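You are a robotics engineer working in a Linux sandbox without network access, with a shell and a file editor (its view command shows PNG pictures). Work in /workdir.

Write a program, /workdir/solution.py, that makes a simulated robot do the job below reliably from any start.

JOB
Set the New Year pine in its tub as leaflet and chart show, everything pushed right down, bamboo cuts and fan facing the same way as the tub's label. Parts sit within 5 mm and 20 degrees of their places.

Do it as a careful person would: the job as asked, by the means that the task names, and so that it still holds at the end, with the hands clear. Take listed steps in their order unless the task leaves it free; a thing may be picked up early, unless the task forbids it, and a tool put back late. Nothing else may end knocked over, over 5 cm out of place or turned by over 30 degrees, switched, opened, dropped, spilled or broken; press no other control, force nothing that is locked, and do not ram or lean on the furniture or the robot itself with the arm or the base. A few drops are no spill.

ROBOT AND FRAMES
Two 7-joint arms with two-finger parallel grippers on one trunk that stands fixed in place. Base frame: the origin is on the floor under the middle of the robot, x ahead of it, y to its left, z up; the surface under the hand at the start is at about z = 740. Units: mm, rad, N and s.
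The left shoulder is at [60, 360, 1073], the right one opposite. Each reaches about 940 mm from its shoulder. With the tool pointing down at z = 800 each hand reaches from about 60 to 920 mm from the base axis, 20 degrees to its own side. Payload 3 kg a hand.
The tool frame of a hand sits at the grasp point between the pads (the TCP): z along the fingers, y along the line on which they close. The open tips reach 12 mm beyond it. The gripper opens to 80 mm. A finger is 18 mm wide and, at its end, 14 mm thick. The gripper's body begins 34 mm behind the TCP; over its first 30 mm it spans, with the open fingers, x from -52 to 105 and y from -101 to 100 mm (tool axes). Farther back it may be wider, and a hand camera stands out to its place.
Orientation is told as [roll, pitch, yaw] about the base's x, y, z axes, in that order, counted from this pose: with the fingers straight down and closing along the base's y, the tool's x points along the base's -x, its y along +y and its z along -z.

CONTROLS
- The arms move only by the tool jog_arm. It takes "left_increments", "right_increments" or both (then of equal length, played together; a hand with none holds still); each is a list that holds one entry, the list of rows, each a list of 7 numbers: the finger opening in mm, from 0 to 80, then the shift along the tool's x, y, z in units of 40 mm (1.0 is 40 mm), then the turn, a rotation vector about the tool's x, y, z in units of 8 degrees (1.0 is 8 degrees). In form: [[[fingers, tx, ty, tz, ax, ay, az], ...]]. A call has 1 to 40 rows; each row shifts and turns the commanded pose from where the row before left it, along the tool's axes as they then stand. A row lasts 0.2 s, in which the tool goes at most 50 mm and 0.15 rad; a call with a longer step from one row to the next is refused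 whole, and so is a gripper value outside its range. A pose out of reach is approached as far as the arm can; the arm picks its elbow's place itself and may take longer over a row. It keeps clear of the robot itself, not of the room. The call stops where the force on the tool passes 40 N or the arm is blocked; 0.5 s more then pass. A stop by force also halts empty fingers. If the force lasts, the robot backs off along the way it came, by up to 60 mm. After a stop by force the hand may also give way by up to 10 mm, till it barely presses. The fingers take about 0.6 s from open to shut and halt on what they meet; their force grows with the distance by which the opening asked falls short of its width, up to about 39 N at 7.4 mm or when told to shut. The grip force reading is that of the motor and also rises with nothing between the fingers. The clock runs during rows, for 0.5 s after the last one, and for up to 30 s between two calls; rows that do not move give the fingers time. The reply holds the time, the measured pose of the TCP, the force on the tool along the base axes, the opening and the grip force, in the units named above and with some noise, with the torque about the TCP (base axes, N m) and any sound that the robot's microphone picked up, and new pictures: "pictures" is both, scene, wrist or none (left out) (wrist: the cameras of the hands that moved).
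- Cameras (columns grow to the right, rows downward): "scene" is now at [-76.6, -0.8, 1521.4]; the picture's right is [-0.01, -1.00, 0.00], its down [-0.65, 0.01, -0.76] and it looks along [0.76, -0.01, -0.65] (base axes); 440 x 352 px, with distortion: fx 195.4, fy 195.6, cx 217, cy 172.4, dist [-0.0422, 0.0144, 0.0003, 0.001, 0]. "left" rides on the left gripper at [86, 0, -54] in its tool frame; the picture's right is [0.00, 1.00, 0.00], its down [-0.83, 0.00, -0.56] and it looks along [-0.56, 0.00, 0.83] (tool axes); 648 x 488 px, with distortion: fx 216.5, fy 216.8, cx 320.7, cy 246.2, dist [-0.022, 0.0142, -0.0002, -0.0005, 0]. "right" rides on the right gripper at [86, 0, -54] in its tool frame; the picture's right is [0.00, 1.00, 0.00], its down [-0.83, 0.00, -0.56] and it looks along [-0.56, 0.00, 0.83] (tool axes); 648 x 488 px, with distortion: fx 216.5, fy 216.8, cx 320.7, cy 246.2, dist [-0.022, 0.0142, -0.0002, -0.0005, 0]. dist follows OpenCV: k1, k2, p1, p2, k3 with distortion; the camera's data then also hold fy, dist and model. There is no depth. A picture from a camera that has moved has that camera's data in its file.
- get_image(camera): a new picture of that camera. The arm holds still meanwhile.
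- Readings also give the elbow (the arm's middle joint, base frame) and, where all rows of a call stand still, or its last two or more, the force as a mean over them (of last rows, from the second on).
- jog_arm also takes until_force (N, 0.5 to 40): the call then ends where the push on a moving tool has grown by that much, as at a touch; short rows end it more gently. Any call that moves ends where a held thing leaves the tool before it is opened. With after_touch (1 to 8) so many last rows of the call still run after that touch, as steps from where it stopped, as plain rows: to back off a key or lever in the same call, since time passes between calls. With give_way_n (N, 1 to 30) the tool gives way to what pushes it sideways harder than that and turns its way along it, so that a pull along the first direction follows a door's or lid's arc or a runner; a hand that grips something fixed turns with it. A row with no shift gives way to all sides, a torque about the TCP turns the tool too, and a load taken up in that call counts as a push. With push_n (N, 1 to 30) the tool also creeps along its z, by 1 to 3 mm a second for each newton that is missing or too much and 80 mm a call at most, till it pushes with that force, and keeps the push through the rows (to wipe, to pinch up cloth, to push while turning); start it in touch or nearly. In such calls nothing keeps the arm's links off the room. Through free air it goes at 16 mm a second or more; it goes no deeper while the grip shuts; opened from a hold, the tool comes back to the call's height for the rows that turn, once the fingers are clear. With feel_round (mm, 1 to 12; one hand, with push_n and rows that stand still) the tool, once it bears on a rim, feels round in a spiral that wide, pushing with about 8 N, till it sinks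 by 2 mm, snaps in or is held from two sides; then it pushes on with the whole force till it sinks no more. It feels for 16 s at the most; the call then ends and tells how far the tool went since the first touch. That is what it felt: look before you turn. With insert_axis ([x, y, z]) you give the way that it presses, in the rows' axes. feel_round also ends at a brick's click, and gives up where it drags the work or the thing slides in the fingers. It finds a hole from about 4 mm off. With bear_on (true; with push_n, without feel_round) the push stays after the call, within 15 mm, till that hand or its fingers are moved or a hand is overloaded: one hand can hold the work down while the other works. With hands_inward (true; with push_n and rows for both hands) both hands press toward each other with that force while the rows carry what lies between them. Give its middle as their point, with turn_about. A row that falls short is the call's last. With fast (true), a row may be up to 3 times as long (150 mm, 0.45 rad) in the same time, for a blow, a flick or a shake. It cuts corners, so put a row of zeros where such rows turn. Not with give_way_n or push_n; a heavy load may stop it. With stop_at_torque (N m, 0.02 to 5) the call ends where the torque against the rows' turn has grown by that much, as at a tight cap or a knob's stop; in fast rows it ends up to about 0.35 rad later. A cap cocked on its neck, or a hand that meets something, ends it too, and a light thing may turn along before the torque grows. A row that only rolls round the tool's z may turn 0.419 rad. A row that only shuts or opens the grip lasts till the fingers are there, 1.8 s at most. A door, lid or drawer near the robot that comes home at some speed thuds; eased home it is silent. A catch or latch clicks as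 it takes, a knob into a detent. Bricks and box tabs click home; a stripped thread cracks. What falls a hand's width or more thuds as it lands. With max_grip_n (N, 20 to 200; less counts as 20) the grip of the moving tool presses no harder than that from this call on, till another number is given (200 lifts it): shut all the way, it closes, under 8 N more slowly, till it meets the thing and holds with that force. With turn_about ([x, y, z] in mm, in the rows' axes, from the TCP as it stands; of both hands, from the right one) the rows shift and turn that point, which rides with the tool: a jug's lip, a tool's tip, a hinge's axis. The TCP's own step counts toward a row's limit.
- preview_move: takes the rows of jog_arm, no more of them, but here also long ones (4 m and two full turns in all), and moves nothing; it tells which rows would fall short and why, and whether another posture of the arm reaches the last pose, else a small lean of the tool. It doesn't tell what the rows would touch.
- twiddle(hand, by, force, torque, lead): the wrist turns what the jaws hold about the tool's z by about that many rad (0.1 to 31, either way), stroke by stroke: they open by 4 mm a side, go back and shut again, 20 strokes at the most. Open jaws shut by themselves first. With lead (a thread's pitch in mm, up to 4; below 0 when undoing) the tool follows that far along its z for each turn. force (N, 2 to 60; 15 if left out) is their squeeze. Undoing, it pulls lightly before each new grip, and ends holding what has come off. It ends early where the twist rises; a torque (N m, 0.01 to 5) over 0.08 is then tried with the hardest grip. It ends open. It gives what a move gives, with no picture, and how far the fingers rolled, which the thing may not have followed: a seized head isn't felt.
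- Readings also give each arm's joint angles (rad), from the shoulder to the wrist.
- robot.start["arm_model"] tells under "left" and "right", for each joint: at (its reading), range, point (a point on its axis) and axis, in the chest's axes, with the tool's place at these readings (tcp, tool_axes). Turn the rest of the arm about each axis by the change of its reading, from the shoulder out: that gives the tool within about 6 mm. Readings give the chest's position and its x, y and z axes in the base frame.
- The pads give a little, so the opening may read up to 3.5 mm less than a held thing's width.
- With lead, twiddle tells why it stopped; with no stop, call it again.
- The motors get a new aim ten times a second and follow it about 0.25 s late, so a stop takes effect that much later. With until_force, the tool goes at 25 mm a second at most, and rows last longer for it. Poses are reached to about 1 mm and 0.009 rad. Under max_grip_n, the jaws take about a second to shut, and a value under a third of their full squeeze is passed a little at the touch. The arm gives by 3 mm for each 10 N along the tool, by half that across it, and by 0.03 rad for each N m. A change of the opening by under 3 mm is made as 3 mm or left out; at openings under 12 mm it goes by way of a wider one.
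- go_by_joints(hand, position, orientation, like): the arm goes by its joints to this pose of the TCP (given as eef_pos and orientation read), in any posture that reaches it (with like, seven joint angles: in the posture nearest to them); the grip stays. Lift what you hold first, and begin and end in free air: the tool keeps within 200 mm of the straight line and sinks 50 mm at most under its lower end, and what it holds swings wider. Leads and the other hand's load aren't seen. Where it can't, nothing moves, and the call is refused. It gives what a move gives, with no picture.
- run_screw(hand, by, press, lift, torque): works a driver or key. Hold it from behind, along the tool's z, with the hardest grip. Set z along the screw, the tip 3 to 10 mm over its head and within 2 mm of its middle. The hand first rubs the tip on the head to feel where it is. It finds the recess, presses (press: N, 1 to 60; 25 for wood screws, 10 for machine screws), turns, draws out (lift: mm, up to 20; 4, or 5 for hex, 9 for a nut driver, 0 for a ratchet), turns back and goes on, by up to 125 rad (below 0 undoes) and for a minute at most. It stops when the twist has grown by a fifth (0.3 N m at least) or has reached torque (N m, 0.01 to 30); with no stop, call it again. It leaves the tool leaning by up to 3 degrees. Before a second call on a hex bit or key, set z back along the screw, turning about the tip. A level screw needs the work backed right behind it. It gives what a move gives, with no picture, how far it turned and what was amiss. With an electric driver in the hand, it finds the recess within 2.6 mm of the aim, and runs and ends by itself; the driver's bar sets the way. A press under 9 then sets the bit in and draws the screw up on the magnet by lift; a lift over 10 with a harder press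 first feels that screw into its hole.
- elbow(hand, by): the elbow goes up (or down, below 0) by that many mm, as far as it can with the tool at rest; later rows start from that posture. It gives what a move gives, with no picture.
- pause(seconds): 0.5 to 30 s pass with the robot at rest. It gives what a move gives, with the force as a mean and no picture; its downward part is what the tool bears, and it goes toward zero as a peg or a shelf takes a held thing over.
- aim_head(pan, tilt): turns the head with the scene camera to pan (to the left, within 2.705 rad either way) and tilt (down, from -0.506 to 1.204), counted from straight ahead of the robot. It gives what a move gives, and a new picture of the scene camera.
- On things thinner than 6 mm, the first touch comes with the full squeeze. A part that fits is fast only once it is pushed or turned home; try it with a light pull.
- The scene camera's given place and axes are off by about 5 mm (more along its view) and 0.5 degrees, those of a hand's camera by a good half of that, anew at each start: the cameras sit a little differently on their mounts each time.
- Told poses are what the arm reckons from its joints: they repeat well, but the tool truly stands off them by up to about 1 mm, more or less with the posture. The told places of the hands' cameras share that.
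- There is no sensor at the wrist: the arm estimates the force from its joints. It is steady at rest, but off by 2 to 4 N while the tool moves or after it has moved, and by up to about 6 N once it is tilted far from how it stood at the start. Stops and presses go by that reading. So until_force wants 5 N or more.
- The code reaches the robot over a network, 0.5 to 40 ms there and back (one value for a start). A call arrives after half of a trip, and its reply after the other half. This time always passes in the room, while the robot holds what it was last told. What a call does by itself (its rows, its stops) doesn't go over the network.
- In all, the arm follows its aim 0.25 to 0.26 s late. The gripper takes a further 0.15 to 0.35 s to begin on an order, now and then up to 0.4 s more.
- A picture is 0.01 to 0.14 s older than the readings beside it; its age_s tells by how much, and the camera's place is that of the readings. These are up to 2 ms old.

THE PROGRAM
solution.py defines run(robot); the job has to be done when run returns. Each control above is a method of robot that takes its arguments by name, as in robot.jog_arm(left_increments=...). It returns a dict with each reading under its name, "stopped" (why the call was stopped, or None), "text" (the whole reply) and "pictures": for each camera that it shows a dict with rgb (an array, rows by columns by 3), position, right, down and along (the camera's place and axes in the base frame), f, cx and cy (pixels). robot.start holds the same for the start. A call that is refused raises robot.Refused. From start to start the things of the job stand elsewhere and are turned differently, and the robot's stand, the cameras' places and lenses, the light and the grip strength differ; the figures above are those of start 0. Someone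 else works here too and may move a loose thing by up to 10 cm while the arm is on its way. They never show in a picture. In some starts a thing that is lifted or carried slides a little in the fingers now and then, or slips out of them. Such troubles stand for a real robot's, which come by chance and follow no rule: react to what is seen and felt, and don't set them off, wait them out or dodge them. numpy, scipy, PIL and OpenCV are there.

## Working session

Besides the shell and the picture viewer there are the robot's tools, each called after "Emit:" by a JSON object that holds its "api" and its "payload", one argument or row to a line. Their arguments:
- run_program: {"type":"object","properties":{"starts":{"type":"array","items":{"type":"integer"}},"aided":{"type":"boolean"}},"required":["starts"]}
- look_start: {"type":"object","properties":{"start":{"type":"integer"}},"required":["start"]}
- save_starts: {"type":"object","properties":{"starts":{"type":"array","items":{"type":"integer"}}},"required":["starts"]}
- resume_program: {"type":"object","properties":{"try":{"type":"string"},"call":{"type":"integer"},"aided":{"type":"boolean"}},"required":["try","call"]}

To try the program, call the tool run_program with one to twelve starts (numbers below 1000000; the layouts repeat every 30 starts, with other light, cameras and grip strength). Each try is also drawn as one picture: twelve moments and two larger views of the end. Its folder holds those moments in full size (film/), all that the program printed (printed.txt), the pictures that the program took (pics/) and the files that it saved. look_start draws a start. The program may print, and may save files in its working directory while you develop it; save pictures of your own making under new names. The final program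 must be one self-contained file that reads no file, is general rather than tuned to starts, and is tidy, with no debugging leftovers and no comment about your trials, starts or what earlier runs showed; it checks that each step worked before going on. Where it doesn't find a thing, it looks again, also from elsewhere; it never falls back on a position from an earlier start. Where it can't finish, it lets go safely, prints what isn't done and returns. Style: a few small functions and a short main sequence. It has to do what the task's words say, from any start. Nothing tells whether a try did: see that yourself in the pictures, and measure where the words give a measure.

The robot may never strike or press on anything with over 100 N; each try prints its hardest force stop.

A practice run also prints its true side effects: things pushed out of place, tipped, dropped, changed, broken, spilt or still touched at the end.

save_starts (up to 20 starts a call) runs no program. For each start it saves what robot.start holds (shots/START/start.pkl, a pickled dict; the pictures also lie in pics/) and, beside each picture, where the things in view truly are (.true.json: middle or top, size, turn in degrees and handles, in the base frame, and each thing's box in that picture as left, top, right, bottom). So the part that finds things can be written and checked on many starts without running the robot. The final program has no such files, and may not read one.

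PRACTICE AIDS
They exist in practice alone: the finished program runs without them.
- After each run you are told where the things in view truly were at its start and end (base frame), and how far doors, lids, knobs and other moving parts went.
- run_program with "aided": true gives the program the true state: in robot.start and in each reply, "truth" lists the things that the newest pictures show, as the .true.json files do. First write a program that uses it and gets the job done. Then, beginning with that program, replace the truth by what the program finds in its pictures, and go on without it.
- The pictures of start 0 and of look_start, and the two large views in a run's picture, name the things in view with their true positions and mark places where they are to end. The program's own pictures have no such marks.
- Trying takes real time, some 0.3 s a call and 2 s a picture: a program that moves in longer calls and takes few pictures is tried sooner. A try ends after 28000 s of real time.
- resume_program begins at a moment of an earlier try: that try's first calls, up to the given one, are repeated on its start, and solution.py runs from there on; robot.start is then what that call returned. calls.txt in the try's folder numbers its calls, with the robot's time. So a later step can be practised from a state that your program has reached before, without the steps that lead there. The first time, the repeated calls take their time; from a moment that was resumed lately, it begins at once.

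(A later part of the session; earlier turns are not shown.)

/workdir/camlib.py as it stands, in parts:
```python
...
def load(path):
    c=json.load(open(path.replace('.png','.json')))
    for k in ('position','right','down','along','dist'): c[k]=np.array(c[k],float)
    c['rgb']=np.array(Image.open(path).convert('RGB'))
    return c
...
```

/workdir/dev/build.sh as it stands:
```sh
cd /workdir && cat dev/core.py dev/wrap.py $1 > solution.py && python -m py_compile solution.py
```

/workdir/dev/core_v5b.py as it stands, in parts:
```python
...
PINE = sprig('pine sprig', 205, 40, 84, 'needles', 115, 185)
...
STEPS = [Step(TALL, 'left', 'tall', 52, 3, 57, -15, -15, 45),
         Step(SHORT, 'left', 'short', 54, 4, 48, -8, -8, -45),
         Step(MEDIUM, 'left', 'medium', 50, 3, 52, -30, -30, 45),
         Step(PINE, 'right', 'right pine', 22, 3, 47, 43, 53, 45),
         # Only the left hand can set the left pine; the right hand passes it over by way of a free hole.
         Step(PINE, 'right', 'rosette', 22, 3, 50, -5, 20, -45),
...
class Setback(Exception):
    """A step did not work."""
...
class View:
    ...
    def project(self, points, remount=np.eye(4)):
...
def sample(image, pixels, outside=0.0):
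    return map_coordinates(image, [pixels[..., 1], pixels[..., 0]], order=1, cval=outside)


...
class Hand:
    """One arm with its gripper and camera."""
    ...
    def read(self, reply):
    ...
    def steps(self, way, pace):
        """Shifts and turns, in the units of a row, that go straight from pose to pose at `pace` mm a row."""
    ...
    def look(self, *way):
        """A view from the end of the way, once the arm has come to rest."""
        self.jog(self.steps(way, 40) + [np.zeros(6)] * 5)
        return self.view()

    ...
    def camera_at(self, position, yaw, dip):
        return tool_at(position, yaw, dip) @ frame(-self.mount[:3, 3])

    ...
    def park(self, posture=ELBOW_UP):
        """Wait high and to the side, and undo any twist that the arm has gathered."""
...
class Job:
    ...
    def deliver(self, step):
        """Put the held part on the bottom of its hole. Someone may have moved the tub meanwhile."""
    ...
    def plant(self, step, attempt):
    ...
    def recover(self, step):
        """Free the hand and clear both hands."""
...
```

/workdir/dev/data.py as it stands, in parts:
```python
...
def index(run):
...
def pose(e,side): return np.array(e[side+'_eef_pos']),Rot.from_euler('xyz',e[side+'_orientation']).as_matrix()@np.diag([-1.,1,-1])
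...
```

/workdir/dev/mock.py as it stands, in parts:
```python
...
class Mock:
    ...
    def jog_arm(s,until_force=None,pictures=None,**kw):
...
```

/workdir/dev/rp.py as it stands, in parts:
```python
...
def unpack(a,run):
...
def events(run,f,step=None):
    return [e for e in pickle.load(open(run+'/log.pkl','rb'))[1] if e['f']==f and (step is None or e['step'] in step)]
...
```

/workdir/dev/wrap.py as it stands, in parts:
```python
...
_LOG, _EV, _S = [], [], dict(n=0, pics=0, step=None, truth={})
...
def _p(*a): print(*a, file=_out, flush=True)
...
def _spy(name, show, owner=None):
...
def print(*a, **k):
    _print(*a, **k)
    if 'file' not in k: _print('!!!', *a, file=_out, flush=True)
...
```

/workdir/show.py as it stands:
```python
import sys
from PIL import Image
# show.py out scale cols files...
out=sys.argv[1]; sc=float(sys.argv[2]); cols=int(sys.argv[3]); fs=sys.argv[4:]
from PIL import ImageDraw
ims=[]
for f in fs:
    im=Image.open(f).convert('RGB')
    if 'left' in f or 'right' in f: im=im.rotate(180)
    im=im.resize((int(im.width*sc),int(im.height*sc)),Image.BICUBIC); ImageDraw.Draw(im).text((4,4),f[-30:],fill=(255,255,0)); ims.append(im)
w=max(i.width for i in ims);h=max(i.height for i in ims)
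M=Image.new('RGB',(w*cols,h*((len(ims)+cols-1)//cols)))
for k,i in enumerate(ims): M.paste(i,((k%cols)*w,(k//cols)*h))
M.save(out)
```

View /tmp/a.png

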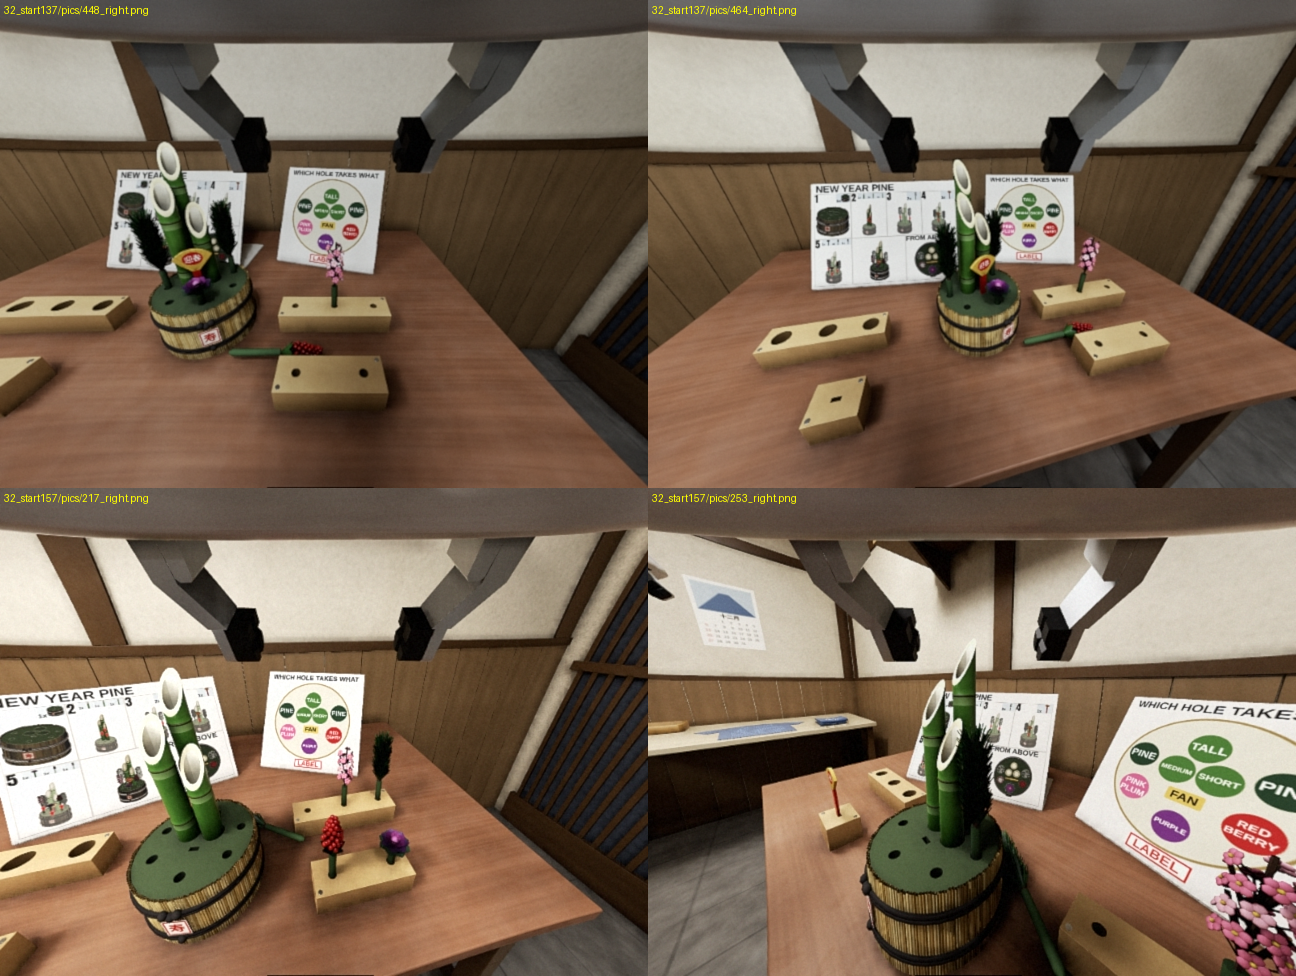

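```bash
cd /workdir
cat dev/rp.py; cat dev/mock.py; cat dev/ik.py; sed -n 1,60p dev/m4.py
```

```text
import json,sys,glob,pickle,time; sys.path.insert(0,'/workdir/dev')
from core import *
import core
from PIL import Image
np.set_printoptions(suppress=True,precision=2,linewidth=220)
PARTS={s.part.name:s.part for s in STEPS}
def unpack(a,run):
    if isinstance(a,dict) and 'view' in a:
        F=sorted(glob.glob(f"{run}/pics/*.png"),key=lambda f:int(f.split('/')[-1].split('_')[0]))[2:]
        if '013_' in run:
            k=min(range(1,len(F)),key=lambda k:norm(json.load(open(F[k][:-3]+'json'))['position']-a['pose'][:3,3])+abs(k-a['view']*len(F)/275)); f=F[k]
        else: f=F[a['view']]
        v=View(dict(rgb=np.array(Image.open(f).convert('RGB')),f=a['focal'][0],fy=a['focal'][1],cx=a['centre'][0],cy=a['centre'][1],dist=a['dist']),a['pose']); v.file=f; return v
    if isinstance(a,dict) and a.get('kind')=='dict': return {k:unpack(v,run) for k,v in a['items'].items()}
    if isinstance(a,dict) and 'kind' in a: return PARTS[a['name']] if a['kind']=='Part' else STEPS[a['name']]
    if isinstance(a,list): return [unpack(b,run) for b in a]
    return a
def events(run,f,step=None):
    return [e for e in pickle.load(open(run+'/log.pkl','rb'))[1] if e['f']==f and (step is None or e['step'] in step)]
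def yaw(p): return np.degrees(np.arctan2(p[1,0],p[0,0]))
def true(e,part,near):
    L=e['pines'] if part.name=='pine sprig' else [e['truth'][part.name]]
    return min(L,key=lambda t:norm(t['centre']-near))
def crop(w,a,S,size,pts=()):
    c=a-np.array(size)/2; M=np.array([[S,0,-c[0]*S],[0,S,-c[1]*S]]); im=cv2.warpAffine(w.rgb,M,(size[0]*S,size[1]*S),flags=cv2.INTER_CUBIC).clip(0,255).astype(np.uint8)
    for P,col in pts:
        for p in P: cv2.circle(im,tuple(((p-c)*S).round().astype(int)),1,col,-1)
    return np.ascontiguousarray(im[::-1,::-1])
"""kinematic mock: runs core.Job steps with perfect vision"""
import sys; sys.path.insert(0,'/workdir'); sys.path.insert(0,'/workdir/dev')
import core, kin
from core import *
from kin import LO,HI,allik,PTS
np.set_printoptions(suppress=True,precision=2,linewidth=220)
def fk(side,q):
    s=-1 if side=='left' else 1; R=np.eye(3); t=np.array([60,-360*s,1073.]); P=np.empty((7,3)); X=np.empty((7,3)); C,S=np.cos(q),np.sin(q)
    for k in range(7):
        P[k]=R@PTS[k]+t; c,n=C[k],S[k]
        if k%2: X[k]=R[:,1]; R=R@np.array([[c,0,n],[0,1,0],[-n,0,c]])
        else: X[k]=s*R[:,2]; n*=s; R=R@np.array([[c,-n,0],[n,c,0],[0,0,1]])
        t=P[k]-R@PTS[k]
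    return R@[-88,0,907]+t,R,P,X
def ikstep(side,q,T):
    t,R,P,X=fk(side,q); D=T[:3,:3]@R.T; e=np.r_[(T[:3,3]-t)/1000,(D[2,1]-D[1,2])/2,(D[0,2]-D[2,0])/2,(D[1,0]-D[0,1])/2]
    d=(t-P)/1000; J=np.vstack([X[:,1]*d[:,2]-X[:,2]*d[:,1],X[:,2]*d[:,0]-X[:,0]*d[:,2],X[:,0]*d[:,1]-X[:,1]*d[:,0],X.T])
    dq=J.T@np.linalg.solve(J@J.T+1e-6*np.eye(6),e); return q+dq*min(1,0.3/max(abs(dq).max(),1e-9))
FEET={0:(770,360),1:(770,280),2:(770,200),3:(770,-200),4:(770,-360),6:(630,220),7:(630,-320),8:(630,-220),9:(770,-280)}
class Mock:
    class Refused(Exception): pass
    def __init__(s):
        s.T={k:tool_at((470,330*g,1170),-15*g,55) for k,g in (('left',1),('right',-1))}; s.q={}; s.trace=[]; s.job=None; s.gap=dict(left=80,right=80)
        for k in s.T: s.q[k]=s.nearest(k,core.ELBOW_UP)
        s.start=s.reply()
    def nearest(s,k,like,cache={}):
        key=(k,tuple(like),tuple(s.T[k].round(2).ravel()))
        if key not in cache:
            Q=allik(k,s.T[k][:3,3],s.T[k][:3,:3],n=300,margin=0.02); cache[key]=Q[norm(Q-like,axis=1).argmin()]
        return cache[key]
    def reply(s,stopped=None):
        r=dict(stopped=stopped,pictures={})
        for k,T in s.T.items():
            r.update({k+'_orientation':Rotation.from_matrix((T@FINGERS_DOWN)[:3,:3]).as_euler('xyz'),k+'_eef_pos':T[:3,3].copy(),k+'_finger_gap':s.gap[k],k+'_grasp_force':20,k+'_joint angles':s.q[k]})
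            C=T@frame((86.3,0,-54.1),(0,-33.8,0))@frame(turn=(0,0,90)); r['pictures'][k]=dict(right=C[:3,0],down=C[:3,1],along=C[:3,2],position=C[:3,3],rgb=np.zeros((2,2,3)),f=1,cx=0,cy=0)
        return r
    def jog_arm(s,until_force=None,pictures=None,**kw):
        (k,rows),=kw.items(); k=k.split('_')[0]; hand=s.job.hands[k]; fr=sys._getframe(1); names=[]
        while fr.f_code.co_name not in('run_step','<module>'): names.append(fr.f_code.co_name); fr=fr.f_back
        name='.'.join(n for n in names[::-1] if n not in('plant','deliver','jog','move','<listcomp>'))
        for r in rows[0]:
            s.gap[k]=r[0] or s.width; sh,tu=np.array(r[1:4])*40,np.array(r[4:])*8; T0=s.T[k]; n=int(max(norm(sh)/14,norm(tu)/2.6))+1
            if norm(sh)+norm(tu)<1e-6: continue
            for j in range(1,n+1):
                T=T0@frame(sh*j/n,tu*j/n); s.q[k]=ikstep(k,s.q[k],T); s.trace.append((name,k,T,s.q[k],s.gap[k],hand.held))
            s.T[k]=T
            if until_force and (T@hand.held)[2,3]<s.bottom: return s.reply('touch')
        return s.reply()
    def go_by_joints(s,hand,position,orientation,like):
        if s.job.hands[hand].held is not None: raise s.Refused()
        s.T[hand]=frame(position,Rotation.from_euler('xyz',orientation).as_rotvec(degrees=True))@FINGERS_DOWN; s.q[hand]=s.nearest(hand,like); return s.reply()
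def run_step(k,tub,step=None,feet=FEET):
    step=step or core.STEPS[k]; m=Mock(); job=m.job=Job(m); job.tub=upright((*tub[:2],840),tub[2]); m.width=step.part.width; m.bottom=790
    for st in core.STEPS[:k]: job.planted[st.hole]=st.part; job.planted.pop(st.source,None)
    core.spot_part=lambda *a: np.array([*feet[k],748.]); core.fit_shaft=lambda v,p,pose,*a:(pose,np.ones(2)); core.faced=lambda v,p,pose:pose
    core.fit_tub=lambda v,t,*a:(t,np.eye(4),np.ones(1)); core.resemblance=lambda *a,**k:np.ones(1)
    job.plant(step,0); return m.trace
def margin(trace):
    "worst margin, leaving out the way back to park"
    best=(9,)
    for name,k,T,q,*_ in trace:
        if name.endswith('park') and 'aim' not in name: continue
        m=np.minimum(q-LO,HI-q)
        if m.min()<best[0]: best=(round(m.min(),2),f'q{m.argmin()+1}',name,k[0])
    return best
TUBS=[(x,y,w) for x in (692,770) for y in (-48,45) for w in (-35,0,35)]
if __name__=='__main__':
    exec(sys.argv[2] if len(sys.argv)>2 else '')
    for k in eval(sys.argv[1]):
        R=sorted((margin(run_step(k,t)),t) for t in TUBS)
        print(k,[r[0][0] for r in R[::2]] and np.array([r[0][0] for r in R]),R[0],R[3],flush=True)
import pickle,sys,numpy as np
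sys.path.insert(0,'/workdir'); sys.path.insert(0,'/workdir/dev')
from kin import fk,LO,HI
from core import *
np.set_printoptions(suppress=True,precision=2,linewidth=220)
def track(side,q,T1,W=np.ones(7),pull=0,q0=None):
    q=np.array(q,float); p0,R0=fk(side,q)[:2]; rv=Rotation.from_matrix(R0.T@T1[:3,:3]).as_rotvec()
    n=int(max(norm(T1[:3,3]-p0)/10,norm(rv)/0.033))+1; worst=np.full(7,9.)
    for k in range(1,n+1):
        p=p0+(T1[:3,3]-p0)*k/n; R=R0@Rotation.from_rotvec(rv*k/n).as_matrix()
        for it in range(2):
            t,Rt,P,X,_=fk(side,q); e=np.r_[(p-t)/1000,Rotation.from_matrix(R@Rt.T).as_rotvec()]
            J=np.vstack([np.cross(X,t-P).T/1000,X.T]); Ji=(W[:,None]*J.T)@inv(J@(W[:,None]*J.T)+1e-7*np.eye(6)); d=Ji@e
            if pull: d+=(np.eye(7)-Ji@J)@(q0-q)*pull
            q=q+d
        worst=np.minimum(worst,np.minimum(q-LO,HI-q))
    return q,worst
if __name__=='__main__':
    L=pickle.load(open(sys.argv[1]+'/log.pkl','rb'))[0]; side=sys.argv[2]
    for a,b in zip(L,L[1:]):
        if b['call']!='jog_arm' or not int(sys.argv[3])<=b['n']<=int(sys.argv[4]): continue
        qa,qb=(np.array(e[side+'_joint angles']) for e in (a,b))
        if abs(qa-qb).max()<0.25: continue
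        p,R=fk(side,qb)[:2]; T=np.eye(4); T[:3,:3]=R; T[:3,3]=p
        print(b['n'],qb,track(side,qa,T)[0]-qb)
from mock import *
import geo
from geo import cyl,box,part,fingers,BODY
NAME={0:'tall',1:'short',2:'medium',3:'pineR',4:'pineL',5:'pineL',6:'fan',7:'rosette',8:'berry',9:'plum'}
HOME={0:(770,360),1:(770,280),2:(770,200),3:(771,-199),4:(770,-359),6:(630,220),7:(630,-320),8:(630,-220),9:(770,-280)}
def cloud(n):
    G=np.stack(np.meshgrid(np.arange(-34,35,2.),np.arange(-34,35,2.),np.arange(0,301,5.)),-1).reshape(-1,3); d=part(G,n,0,0,0); return G[(d<=0.01)&(d>-1.2)][::3]
CL={n:cloud(n) for n in set(NAME.values())}
def clear(k,tub,step=None):
    tr=run_step(k,tub,step); TI=inv(upright((*tub[:2],0),tub[2])); n=NAME[k]; R={}
    planted={}
    for j in range(k):
        planted[STEPS[j].hole]=NAME[j]; planted.pop(STEPS[j].source,None)
    planted.pop(STEPS[k].source,None)
    for name,side,T,q,gap,held in tr[::2]:
        H=placed(T,np.vstack([BODY[::2],fingers(gap)[::7]])); sets=[('hand',H)]
        if held is not None and 'insert' not in name: sets.append(('part',placed(T@held,CL[n])))
        for what,P in sets:
            Q=placed(TI,P); D={}
            for j,h in HOME.items():
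                if j>k: D['home '+NAME[j]]=part(P,NAME[j],*h,748).min()
            for hole,m in planted.items(): D[m]=part(Q,m,*HOLES[hole][:2],790).min()
            if what=='hand' or 'pick' not in name:
                D['tub']=cyl(Q,0,0,90,740,840).min(); D['table']=box(P,[517,-600,700],[1100,600,740]).min()
                D['holders']=min(box(P,lo,hi).min() for lo,hi in (([745,165,740],[795,395,782]),([745,-395,740],[795,-165,782]),([605,195,740],[655,245,782]),([605,-350,740],[655,-190,782])))
            if what=='hand' and held is None and side==STEPS[k].side:
                own=part(Q,n,*HOLES[STEPS[k].hole][:2],790) if 'pick' not in name and 'find' not in name else part(Q,n,*HOLES['rosette'][:2],790) if k==5 else part(P,n,*HOME[k],748)
                if gap>STEPS[k].part.width+5: D['own']=own.min()
            for o,d in D.items():
                key=(name,what,o)
                if d<R.get(key,99): R[key]=d
    return R
if __name__=='__main__':
    exec(sys.argv[2] if len(sys.argv)>2 else '')
    TT=[(x,y,w) for x,y in ((692,-48),(692,45),(770,-48),(770,45)) for w in (-35,35)]
    for k in eval(sys.argv[1]):
        W={}
        for t in TT:
            for key,d in clear(k,t).items():
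                if d<W.get(key,(99,))[0]: W[key]=(d,t)
        print(k,NAME[k],np.array(sorted(margin(run_step(k,t))[0] for t in TUBS)[:4]))
        for key,(d,t) in sorted(W.items(),key=lambda x:x[1][0])[:6]:
            if d<14: print('    ',round(d,1),*key,t)
```

```bash
cd /workdir && sed -n 1,50p kin.py; ls runs | tr '\n' ' ' | cut -c1-100; ls runs/024*/ | head -20
```

```text
import numpy as np
from scipy.spatial.transform import Rotation as Rot
LO=np.array([-2.86234,-1.72788,-2.86234,0.10472,-2.86234,-0.57596,-3.64774]);HI=np.array([2.86234,1.72788,2.86234,3.03687,2.86234,3.12414,2.07694])
R0=np.diag([-1.,1,-1])
def ori(roll=0,pitch=0,yaw=0): return Rot.from_euler('xyz',[roll,pitch,yaw],degrees=True).as_matrix()@R0
def rot(a,t):
    K=np.array([[0,-a[2],a[1]],[a[2],0,-a[0]],[-a[1],a[0],0]]); return np.eye(3)+np.sin(t)*K+(1-np.cos(t))*K@K
# zero posture: arm straight up, tool up
PTS=np.array([[0,0,0],[0,0,0],[0,0,316],[82.5,0,316],[0,0,700],[0,0,700],[-88,0,700]],float)
def axes(side):
    s=-1 if side=='left' else 1
    return np.array([[0,0,s],[0,1,0],[0,0,s],[0,1,0],[0,0,s],[0,1,0],[0,0,s]],float)
def fk(side,q):
    A=axes(side); R=np.eye(3); t=np.array([60,360 if side=='left' else -360,1073.]); P=[];X=[];Rs=[]
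    for a,p,th in zip(A,PTS,q):
        P.append(R@p+t);X.append(R@a); Rn=R@rot(a,th); t=t+R@p-Rn@p; R=Rn; Rs.append(R)
    return R@[-88,0,907]+t,R,np.array(P),np.array(X),Rs
def ik(side,p,R,q0,it=60,bias=None):
    q=np.array(q0,float)
    for i in range(it):
        t,Rt,P,X,_=fk(side,q)
        e=np.r_[(p-t)/300,Rot.from_matrix(R@Rt.T).as_rotvec()]
        if np.linalg.norm(e)<1e-4 and (bias is None or i>it-10): return q
        J=np.vstack([np.cross(X,t-P).T/300,X.T])
        Ji=J.T@np.linalg.inv(J@J.T+1e-4*np.eye(6))
        d=Ji@e
        if bias is not None and i<it-12: d+=(np.eye(7)-Ji@J)@(bias-q)*0.3
        d*=min(1,0.3/np.abs(d).max()); q=np.clip(q+d,LO,HI)
    return None
if __name__=='__main__':
    for side,q,p in [('left',[0.094,-0.168,0.063,2.3,0.012,1.011,0.148],[539.6,283.5,1057.0]),('right',[0.175,-0.026,0.117,2.075,0.003,1.093,0.29],[577.7,-203.8,1079.9]),('left',[-1.033,0.14,1.065,2.351,-2.107,0.133,2.04],[598.1,281.1,973.5]),('right',[0.656,-0.408,-0.276,2.257,0.709,1.058,-1.478],[479.8,-102.1,1223.])]:
        t,R,P,X,_=fk(side,q); print((t-p).round(1),np.degrees(Rot.from_matrix(R@R0.T).as_euler('xyz')).round(1),P[3].round())
def tool(yaw,dip,flip=False):
    R=ori(0,dip-90,yaw)
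    return R@np.diag([-1.,-1,1]) if flip else R
def Ry(t):
    c,s,o,z=np.cos(t),np.sin(t),np.ones_like(t),np.zeros_like(t); return np.stack([np.stack([c,z,s],-1),np.stack([z,o,z],-1),np.stack([-s,z,c],-1)],-2)
def Rz(t):
    c,s,o,z=np.cos(t),np.sin(t),np.ones_like(t),np.zeros_like(t); return np.stack([np.stack([c,-s,z],-1),np.stack([s,c,z],-1),np.stack([z,z,o],-1)],-2)
def wrap(a): return (a+np.pi)%(2*np.pi)-np.pi
def allik(side,p,R,n=116,margin=0.05):
    s=-1 if side=='left' else 1
    S=np.array([60,-360*s,1073.]); q7=np.linspace(LO[6],HI[6],n)
    R6=R@Rz(-s*q7); W=np.array(p)-207*R[:,2]+88*R6[:,:,0]; v=W-S; d=np.linalg.norm(v,axis=1)
    a,b=np.hypot(82.5,316),np.hypot(82.5,384); out=[]
    with np.errstate(invalid='ignore'):
        q4=np.arctan2(82.5,316)+np.arctan2(82.5,384)+np.arccos((d*d-a*a-b*b)/(2*a*b))
        v4=Ry(-q4)@np.array([82.5,0,316])+[-82.5,0,384]
        v6=np.einsum('nij,ni->nj',R6,v)
        for sg in (1,-1):
002_start1 004_start0 005_start0 006_start2 007_start12 008_start12 009_start0 010_start1 010_start2
runs/024_start90/:
calls.txt
dev.txt
film
film.png
log.pkl
pics
printed.txt
solution.py

runs/024_start91/:
calls.txt
dev.txt
film
film.png
log.pkl
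pics
printed.txt
solution.py
```

```bash
cd /workdir && cat > dev/o.py <<'EOF'
from rp import *
def ortho(views,z,xs=(450,1100),ys=(-800,800),s=1.5):
    P=np.stack(np.meshgrid(np.arange(xs[1],xs[0],-s),np.arange(ys[1],ys[0],-s),z,indexing='ij'),-1)[:,:,0]
    A=np.array([[sample(v.rgb[...,k],v.project(P),np.nan) for k in range(3)] for v in views])
    return np.nan_to_num(np.nanmedian(A,0)).transpose(1,2,0).clip(0,255).astype(np.uint8)
if __name__=='__main__':
    run='runs/032_start150'; V=[]
    for e in events(run,'spot_part',(2,9)): V+=unpack(e['args'][0],run)
    im=ortho(V,740)
    for y in range(-700,701,100): cv2.putText(im,str(y),(int((800-y)/1.5),420),0,0.4,(255,255,0)); cv2.line(im,(int((800-y)/1.5),0),(int((800-y)/1.5),430),(255,255,0))
    for x in range(500,1100,100): cv2.putText(im,str(x),(0,int((1100-x)/1.5)),0,0.4,(255,255,0)); cv2.line(im,(0,int((1100-x)/1.5)),(1066,int((1100-x)/1.5)),(255,255,0))
    Image.fromarray(im).save('/tmp/a.png')
EOF
python dev/o.py 2>/dev/null; for r in runs/024_*; do tail -3 $r/printed.txt | cut -c1-200; done; ls runs/023_start74/pics | grep png | tail -12 | tr '\n' ' '; ls runs/030_start43/pics | grep png | tail -12 | tr '\n' ' '
```

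```text
162_left.png 163_left.png 164_left.png 174_left.png 175_left.png 176_left.png 186_left.png 187_left.png 188_left.png 198_left.png 199_left.png 200_left.png 121_left.png 122_left.png 125_left.png 126_left.png 135_left.png 136_left.png 138_left.png 139_left.png 140_left.png 141_left.png 145_left.png 146_left.png 
```

View /tmp/a.png

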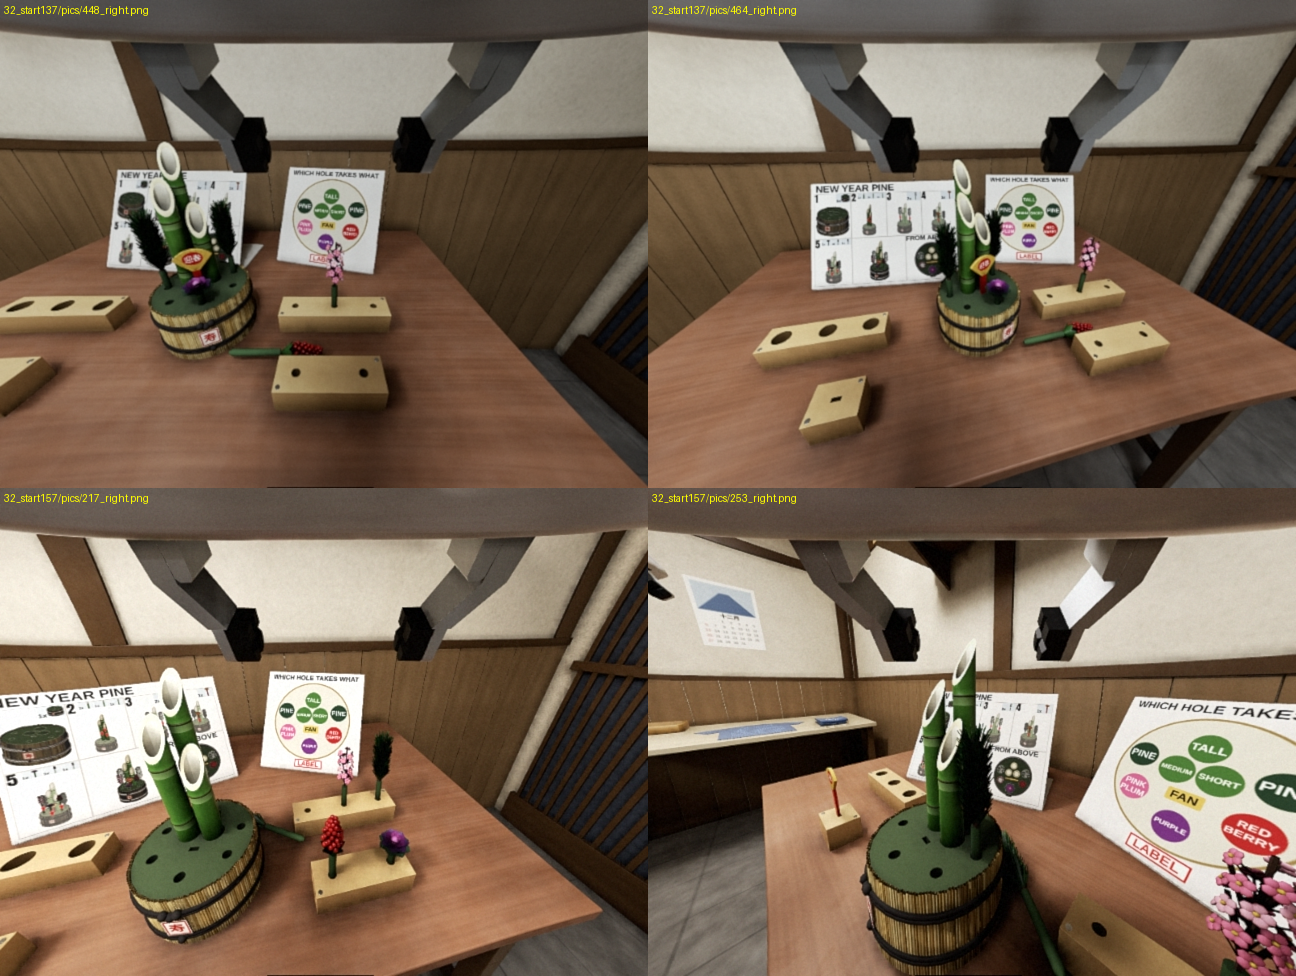

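```bash
cd /workdir && python dev/o.py 2>&1 | tail -5; ls runs/032_start150/pics/*.png | wc -l; ls runs/032_start150/pics | grep png | head -12 | tr '\n' ' '; python - <<'EOF'
import pickle
L,E=pickle.load(open('/workdir/runs/032_start150/log.pkl','rb'))
print([[v['view'] for v in e['args'][0]] for e in E if e['f']=='spot_part'])
EOF
```

```text
cv2.error: OpenCV(4.12.0) :-1: error: (-5:Bad argument) in function 'putText'
> Overload resolution failed:
>  - Layout of the output array img is incompatible with cv::Mat
>  - Expected Ptr<cv::UMat> for argument 'img'

129
000_left.png 000_right.png 000_scene.png 009_left.png 011_right.png 014_left.png 016_left.png 019_left.png 021_left.png 028_right.png 031_right.png 033_right.png [[11, 12, 13], [22, 23, 24], [34, 35, 36], [46, 47, 48], [58, 59, 60], [79, 80, 81], [91, 92, 93], [103, 104, 105], [115, 116, 117]]
```

```bash
cd /workdir && sed -i 's/\.astype(np.uint8)$/.astype(np.uint8).copy()/' dev/o.py && python dev/o.py 2>&1 | grep -v -i warn | tail -3; python show.py /tmp/b.png 1 2 runs/023_start74/pics/199_left.png runs/030_start43/pics/139_left.png
```

```text
  return np.nan_to_num(np.nanmedian(A,0)).transpose(1,2,0).clip(0,255).astype(np.uint8).copy()
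```

View /tmp/a.png

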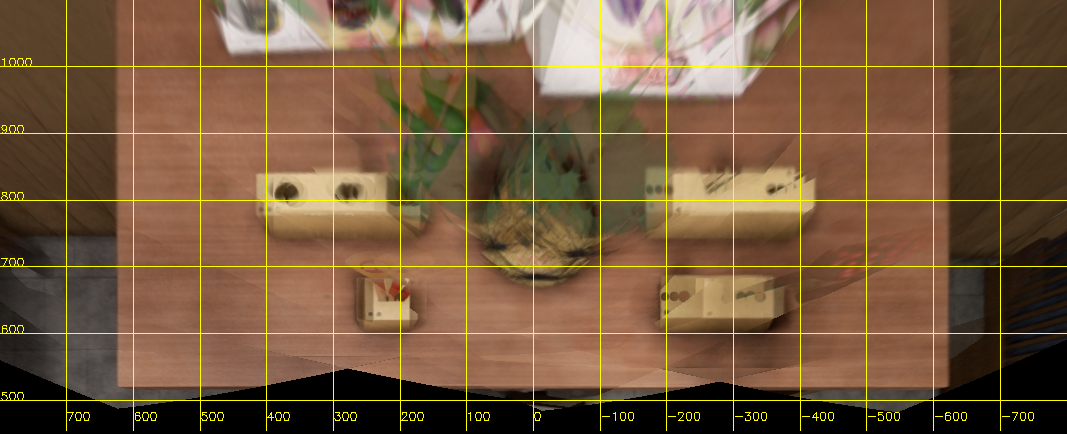

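View /tmp/b.png

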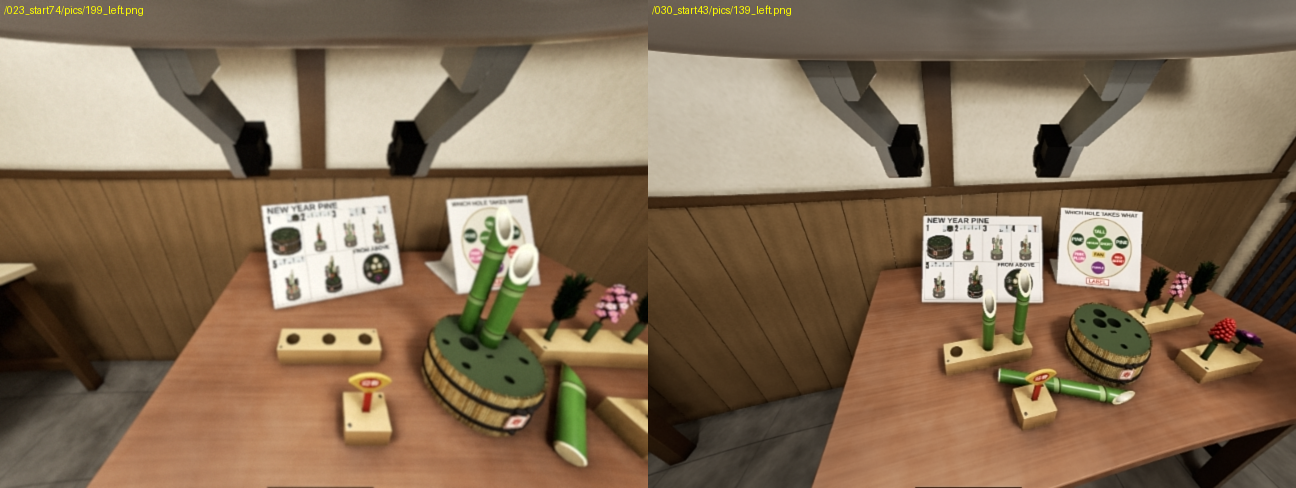

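```bash
cd /workdir && cat > dev/x9.py <<'EOF'

# ---- practice only: let go of some parts on the way, then photograph them from above
_rng = np.random.default_rng()
_DROPS = {int(_rng.integers(3)), 3 + int(_rng.integers(3)), 7, 8, 9}
_jog9 = Hand.jog
def _dropjog(self, steps, **k):
    if self.held is not None and _S.get('left_rows') is not None and (self.pose @ self.held)[2, 3] > 765:
        if _S['left_rows'] < len(steps) or 'until_force' in k:
            n = min(_S['left_rows'], len(steps) - 1); _S['left_rows'] = None; _S.pop('way', None)
            rows = [[0 if j < n else 80, *map(float, s)] for j, s in enumerate(steps[:n + 4])][-40:]
            self.opening, self.held = 80, None
            self.read(self.robot.jog_arm(**{self.side + '_increments': [rows]}))
            _p('    DROP at', self.pose[:3, 3]); raise Setback('practice drop')
        _S['left_rows'] -= len(steps)
    return _jog9(self, steps, **k)
Hand.jog = _dropjog
def overhead(views, part): return None
_spy('overhead', lambda r, *a: [(t['centre'], t['tilt'], t['yaw']) for t in (_S['pines'] if a[1] is PINE else [_S['truth'][a[1].name]])])
def _carry9(self, step):
    k = _S['step'] = STEPS.index(step); hand = self.hands[step.side]; _p('=====', k)
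    if k == 5 and 'rosette' not in self.planted: return
    _S['left_rows'] = int(_rng.integers(2, 50)) if k in _DROPS else None
    try: self.plant(step, 0)
    except Setback as e:
        _p('   ', e); _S['left_rows'] = None; self.planted.pop(step.source, None); self.recover(step)
        views = [hand.look(hand.camera_at((x, y * hand.sign, 1185), 0, 90)) for x, y in ((600, 440), (520, 330), (620, 220), (520, 110), (580, 0), (490, -110))]
        hand.park(); overhead(views, step.part)
Job.carry_out = _carry9
EOF
sh dev/build.sh dev/x9.py
```

```text
(no output)
```

Emit:
{"api": "run_program", "payload": {
  "starts": [180,181,182,183,184,185,186,187],
  "aided": true
}}

```text
start 180: the program ran to its end; ended at 689 s after 461 calls; force stops 0; side effects: kd berry on the floor; kd cabbage on the floor; picture: runs/033_start180/film.png
truly, at the start (base frame, mm): straw tub middle [756.0, -9.0, 790.0], turned -69.0 degrees; tall bamboo middle [770.0, 360.0, 898.0], turned -90.0 degrees; medium bamboo middle [770.0, 200.0, 873.0], turned -90.0 degrees; short bamboo middle [770.0, 280.0, 850.0], turned -90.0 degrees; pine sprig middle [772.0, -198.0, 851.0], turned -90.0 degrees; pine sprig middle [770.0, -358.0, 851.0], turned -90.0 degrees; gold fan middle [629.0, 220.0, 815.0], turned -90.0 degrees; plum blossom sprig middle [770.0, -280.0, 839.0], turned -90.0 degrees; red berry sprig middle [630.0, -220.0, 829.0], turned -90.0 degrees; purple rosette middle [630.0, -320.0, 796.0], turned -90.0 degrees
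truly, at the end (base frame, mm): straw tub middle [756.0, -9.0, 790.0], turned -69.0 degrees; tall bamboo middle [927.0, -21.0, 755.0], turned 145.0 degrees; medium bamboo middle [761.0, 13.0, 915.0], turned -65.0 degrees; short bamboo middle [774.0, -21.0, 892.0], turned -65.0 degrees; pine sprig middle [751.0, -258.0, 805.0], turned 112.0 degrees; pine sprig middle [753.0, 53.0, 892.0], turned -75.0 degrees; gold fan middle [740.0, -15.0, 857.0], turned -69.0 degrees; plum blossom sprig middle [575.0, -148.0, 758.0], turned -91.0 degrees; red berry sprig middle [520.0, 79.0, 19.0], turned -98.0 degrees; purple rosette middle [471.0, -252.0, 16.0], turned -63.0 degrees
The New Year pine is set up.

start 181: the program ran to its end; ended at 849 s after 561 calls; force stops 0; side effects: kd cabbage on the floor; picture: runs/033_start181/film.png
truly, at the start (base frame, mm): straw tub middle [700.0, 25.0, 790.0], turned -89.0 degrees; tall bamboo middle [770.0, 360.0, 898.0], turned -90.0 degrees; medium bamboo middle [770.0, 200.0, 873.0], turned -90.0 degrees; short bamboo middle [770.0, 280.0, 850.0], turned -90.0 degrees; pine sprig middle [772.0, -199.0, 851.0], turned -90.0 degrees; pine sprig middle [770.0, -358.0, 851.0], turned -90.0 degrees; gold fan middle [629.0, 220.0, 815.0], turned -90.0 degrees; plum blossom sprig middle [770.0, -280.0, 839.0], turned -90.0 degrees; red berry sprig middle [630.0, -220.0, 829.0], turned -90.0 degrees; purple rosette middle [630.0, -320.0, 796.0], turned -90.0 degrees
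truly, at the end (base frame, mm): straw tub middle [699.0, 25.0, 790.0], turned -90.0 degrees; tall bamboo middle [745.0, 26.0, 940.0], turned -91.0 degrees; medium bamboo middle [711.0, 44.0, 915.0], turned -92.0 degrees; short bamboo middle [674.0, 143.0, 755.0], turned -93.0 degrees; pine sprig middle [719.0, -33.0, 892.0], turned -80.0 degrees; pine sprig middle [645.0, 27.0, 893.0], turned -68.0 degrees; gold fan middle [632.0, 220.0, 815.0], turned -90.0 degrees; plum blossom sprig middle [774.0, -283.0, 839.0], turned -100.0 degrees; red berry sprig middle [670.0, -24.0, 872.0], turned -69.0 degrees
The New Year pine is set up.

start 182: the program ran to its end; ended at 696 s after 471 calls; force stops 0; side effects: none; picture: runs/033_start182/film.png
truly, at the start (base frame, mm): straw tub middle [755.0, -22.0, 790.0], turned -121.0 degrees; tall bamboo middle [770.0, 360.0, 898.0], turned -90.0 degrees; medium bamboo middle [770.0, 200.0, 873.0], turned -90.0 degrees; short bamboo middle [770.0, 280.0, 850.0], turned -90.0 degrees; pine sprig middle [772.0, -198.0, 851.0], turned -90.0 degrees; pine sprig middle [770.0, -358.0, 851.0], turned -90.0 degrees; gold fan middle [629.0, 220.0, 815.0], turned -90.0 degrees; plum blossom sprig middle [770.0, -280.0, 839.0], turned -90.0 degrees; red berry sprig middle [630.0, -220.0, 829.0], turned -90.0 degrees; purple rosette middle [630.0, -320.0, 796.0], turned -90.0 degrees
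truly, at the end (base frame, mm): straw tub middle [755.0, -22.0, 790.0], turned -121.0 degrees; tall bamboo middle [795.0, -45.0, 940.0], turned -124.0 degrees; medium bamboo middle [776.0, -12.0, 915.0], turned -122.0 degrees; short bamboo middle [641.0, 63.0, 755.0], turned -24.0 degrees; pine sprig middle [740.0, -84.0, 893.0], turned -111.0 degrees; pine sprig middle [709.0, 172.0, 776.0], turned -129.0 degrees; gold fan middle [743.0, -14.0, 857.0], turned -121.0 degrees; plum blossom sprig middle [689.0, -281.0, 758.0], turned 4.0 degrees; red berry sprig middle [705.0, -55.0, 872.0], turned -104.0 degrees; purple rosette middle [562.0, 113.0, 788.0], turned 111.0 degrees
The New Year pine is set up.

start 183: the program ran to its end; ended at 623 s after 426 calls; force stops 0; side effects: kd berry on the floor; kd cabbage on the floor; picture: runs/033_start183/film.png
truly, at the start (base frame, mm): straw tub middle [739.0, -30.0, 790.0], turned -79.0 degrees; tall bamboo middle [770.0, 360.0, 898.0], turned -90.0 degrees; medium bamboo middle [770.0, 200.0, 873.0], turned -90.0 degrees; short bamboo middle [770.0, 280.0, 850.0], turned -90.0 degrees; pine sprig middle [772.0, -199.0, 851.0], turned -90.0 degrees; pine sprig middle [770.0, -358.0, 851.0], turned -90.0 degrees; gold fan middle [629.0, 220.0, 815.0], turned -90.0 degrees; plum blossom sprig middle [770.0, -280.0, 839.0], turned -90.0 degrees; red berry sprig middle [630.0, -220.0, 829.0], turned -90.0 degrees; purple rosette middle [630.0, -320.0, 796.0], turned -90.0 degrees
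truly, at the end (base frame, mm): straw tub middle [739.0, -30.0, 790.0], turned -79.0 degrees; tall bamboo middle [784.0, -21.0, 940.0], turned -80.0 degrees; medium bamboo middle [747.0, -9.0, 915.0], turned -77.0 degrees; short bamboo middle [754.0, -46.0, 892.0], turned -78.0 degrees; pine sprig middle [770.0, -85.0, 892.0], turned -69.0 degrees; pine sprig middle [607.0, -165.0, 760.0], turned -83.0 degrees; gold fan middle [723.0, -33.0, 857.0], turned -80.0 degrees; plum blossom sprig middle [491.0, 23.0, 757.0], turned -85.0 degrees; red berry sprig middle [956.0, -318.0, 19.0], turned 21.0 degrees
The New Year pine is set up.

start 184: the program ran to its end; ended at 645 s after 444 calls; force stops 0; side effects: kd cabbage on the floor; picture: runs/033_start184/film.png
truly, at the start (base frame, mm): straw tub middle [757.0, 31.0, 790.0], turned -80.0 degrees; tall bamboo middle [770.0, 360.0, 898.0], turned -90.0 degrees; medium bamboo middle [770.0, 200.0, 873.0], turned -90.0 degrees; short bamboo middle [770.0, 280.0, 850.0], turned -90.0 degrees; pine sprig middle [772.0, -199.0, 851.0], turned -90.0 degrees; pine sprig middle [770.0, -358.0, 851.0], turned -90.0 degrees; gold fan middle [629.0, 220.0, 815.0], turned -90.0 degrees; plum blossom sprig middle [770.0, -280.0, 839.0], turned -90.0 degrees; red berry sprig middle [630.0, -220.0, 829.0], turned -90.0 degrees; purple rosette middle [630.0, -320.0, 796.0], turned -90.0 degrees
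truly, at the end (base frame, mm): straw tub middle [757.0, 31.0, 790.0], turned -80.0 degrees; tall bamboo middle [802.0, 40.0, 940.0], turned -80.0 degrees; medium bamboo middle [824.0, 135.0, 755.0], turned -103.0 degrees; short bamboo middle [772.0, 16.0, 892.0], turned -78.0 degrees; pine sprig middle [779.0, -135.0, 760.0], turned 68.0 degrees; pine sprig middle [765.0, 94.0, 892.0], turned -86.0 degrees; gold fan middle [742.0, 29.0, 857.0], turned -80.0 degrees; plum blossom sprig middle [524.0, -148.0, 758.0], turned -90.0 degrees; red berry sprig middle [720.0, -196.0, 781.0], turned -110.0 degrees
The New Year pine is set up.

start 185: the program ran to its end; ended at 687 s after 474 calls; force stops 0; side effects: kd pine1 on the floor; kd berry on the floor; picture: runs/033_start185/film.png
truly, at the start (base frame, mm): straw tub middle [701.0, 27.0, 790.0], turned -56.0 degrees; tall bamboo middle [770.0, 360.0, 898.0], turned -90.0 degrees; medium bamboo middle [770.0, 200.0, 873.0], turned -90.0 degrees; short bamboo middle [770.0, 280.0, 850.0], turned -90.0 degrees; pine sprig middle [772.0, -199.0, 851.0], turned -90.0 degrees; pine sprig middle [770.0, -358.0, 851.0], turned -90.0 degrees; gold fan middle [629.0, 220.0, 815.0], turned -90.0 degrees; plum blossom sprig middle [770.0, -280.0, 839.0], turned -90.0 degrees; red berry sprig middle [630.0, -220.0, 829.0], turned -90.0 degrees; purple rosette middle [630.0, -320.0, 796.0], turned -90.0 degrees
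truly, at the end (base frame, mm): straw tub middle [701.0, 27.0, 790.0], turned -56.0 degrees; tall bamboo middle [738.0, 53.0, 940.0], turned -57.0 degrees; medium bamboo middle [710.0, 149.0, 755.0], turned -90.0 degrees; short bamboo middle [721.0, 18.0, 892.0], turned -51.0 degrees; pine sprig middle [688.0, -371.0, 20.0], turned 75.0 degrees; pine sprig middle [686.0, 85.0, 893.0], turned -62.0 degrees; gold fan middle [689.0, 18.0, 857.0], turned -56.0 degrees; plum blossom sprig middle [546.0, -149.0, 758.0], turned -92.0 degrees; red berry sprig middle [630.0, 72.0, 19.0], turned 31.0 degrees; purple rosette middle [601.0, 95.0, 756.0], turned -47.0 degrees
The New Year pine is set up.

start 186: the program ran to its end; ended at 731 s after 489 calls; force stops 0; side effects: kd medium on the floor; picture: runs/033_start186/film.png
truly, at the start (base frame, mm): straw tub middle [724.0, -18.0, 790.0], turned -59.0 degrees; tall bamboo middle [770.0, 360.0, 898.0], turned -90.0 degrees; medium bamboo middle [770.0, 200.0, 873.0], turned -90.0 degrees; short bamboo middle [770.0, 280.0, 850.0], turned -90.0 degrees; pine sprig middle [772.0, -199.0, 851.0], turned -90.0 degrees; pine sprig middle [770.0, -358.0, 851.0], turned -90.0 degrees; gold fan middle [629.0, 220.0, 815.0], turned -90.0 degrees; plum blossom sprig middle [770.0, -280.0, 839.0], turned -90.0 degrees; red berry sprig middle [630.0, -220.0, 829.0], turned -90.0 degrees; purple rosette middle [630.0, -320.0, 796.0], turned -90.0 degrees
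truly, at the end (base frame, mm): straw tub middle [724.0, -18.0, 790.0], turned -59.0 degrees; tall bamboo middle [763.0, 6.0, 940.0], turned -61.0 degrees; medium bamboo middle [357.0, 81.0, 15.0], turned 94.0 degrees; short bamboo middle [743.0, -28.0, 892.0], turned -60.0 degrees; pine sprig middle [771.0, -58.0, 892.0], turned -50.0 degrees; pine sprig middle [711.0, 41.0, 893.0], turned -77.0 degrees; gold fan middle [711.0, -24.0, 857.0], turned -59.0 degrees; plum blossom sprig middle [673.0, 10.0, 882.0], turned -48.0 degrees; red berry sprig middle [726.0, -77.0, 871.0], turned -40.0 degrees; purple rosette middle [676.0, -47.0, 838.0], turned -74.0 degrees
The New Year pine is set up.

start 187: the program ran to its end; ended at 659 s after 454 calls; force stops 0; side effects: kd berry on the floor; picture: runs/033_start187/film.png
truly, at the start (base frame, mm): straw tub middle [695.0, -21.0, 790.0], turned -98.0 degrees; tall bamboo middle [770.0, 360.0, 898.0], turned -90.0 degrees; medium bamboo middle [770.0, 200.0, 873.0], turned -90.0 degrees; short bamboo middle [770.0, 280.0, 850.0], turned -90.0 degrees; pine sprig middle [772.0, -199.0, 851.0], turned -90.0 degrees; pine sprig middle [770.0, -358.0, 851.0], turned -90.0 degrees; gold fan middle [629.0, 220.0, 815.0], turned -90.0 degrees; plum blossom sprig middle [770.0, -280.0, 839.0], turned -90.0 degrees; red berry sprig middle [630.0, -220.0, 829.0], turned -90.0 degrees; purple rosette middle [630.0, -320.0, 796.0], turned -90.0 degrees; new year pine leaflet middle [1009.0, 207.0, 873.0], turned -72.0 degrees
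truly, at the end (base frame, mm): straw tub middle [695.0, -21.0, 790.0], turned -98.0 degrees; tall bamboo middle [739.0, -28.0, 940.0], turned -102.0 degrees; medium bamboo middle [698.0, 125.0, 755.0], turned -91.0 degrees; short bamboo middle [704.0, -41.0, 892.0], turned -98.0 degrees; pine sprig middle [708.0, -81.0, 893.0], turned -89.0 degrees; pine sprig middle [600.0, 162.0, 760.0], turned -87.0 degrees; gold fan middle [680.0, -19.0, 857.0], turned -98.0 degrees; plum blossom sprig middle [618.0, -148.0, 758.0], turned -88.0 degrees; red berry sprig middle [186.0, -234.0, 19.0], turned -177.0 degrees; purple rosette middle [640.0, -13.0, 839.0], turned -117.0 degrees
The New Year pine is set up.
```

```bash
cd /workdir && cat > dev/l0.py <<'EOF'
from rp import *
def cases(pat='033'):
    for run in sorted(glob.glob(f'runs/{pat}_*')):
        for e in events(run,'overhead'):
            part=unpack(e['args'][1],run); L=e['pines'] if part is PINE else [e['truth'][part.name]]
            L=[t for t in L if t['tilt']>20 and t['centre'][2]>700 and t['centre'][2]<850]
            yield run,e,part,(L[0] if L else None)
def ortho(views,z,c,r=170,s=1.36):
    P=np.stack(np.meshgrid(np.arange(c[0]+r,c[0]-r,-s)[:250],np.arange(c[1]+r,c[1]-r,-s)[:250],z,indexing='ij'),-1)[:,:,0]
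    A=np.array([[sample(v.rgb[...,k],v.project(P),np.nan) for k in range(3)] for v in views])
    return np.nan_to_num(np.nanmedian(A,0)).transpose(1,2,0).clip(0,255).astype(np.uint8).copy()
def sheet(ims,cols,out):
    ims+=[0*ims[0]]*(-len(ims)%cols); Image.fromarray(np.vstack([np.hstack(ims[k:k+cols]) for k in range(0,len(ims),cols)])).save(out)
if __name__=='__main__':
    ims=[]
    for run,e,part,t in cases():
        if t:
            im=ortho(unpack(e['args'][0],run),755,t['centre']); cv2.putText(im,f"{run[-3:]} {part.name[:6]} t{t['tilt']} y{t['yaw']:.0f}",(2,12),0,0.45,(255,255,0)); ims.append(im)
    sheet(ims,5,'/tmp/a.png'); print(len(ims),t)
EOF
python -W ignore dev/l0.py
```

```text
20 {'name': 'plum blossom sprig', 'centre': [618.0, -148.0, 758.0], 'size': [35.0, 35.0, 183.0], 'yaw': -88.0, 'tilt': 90, 'foot_top_z': [738.0, 777.0]}
```

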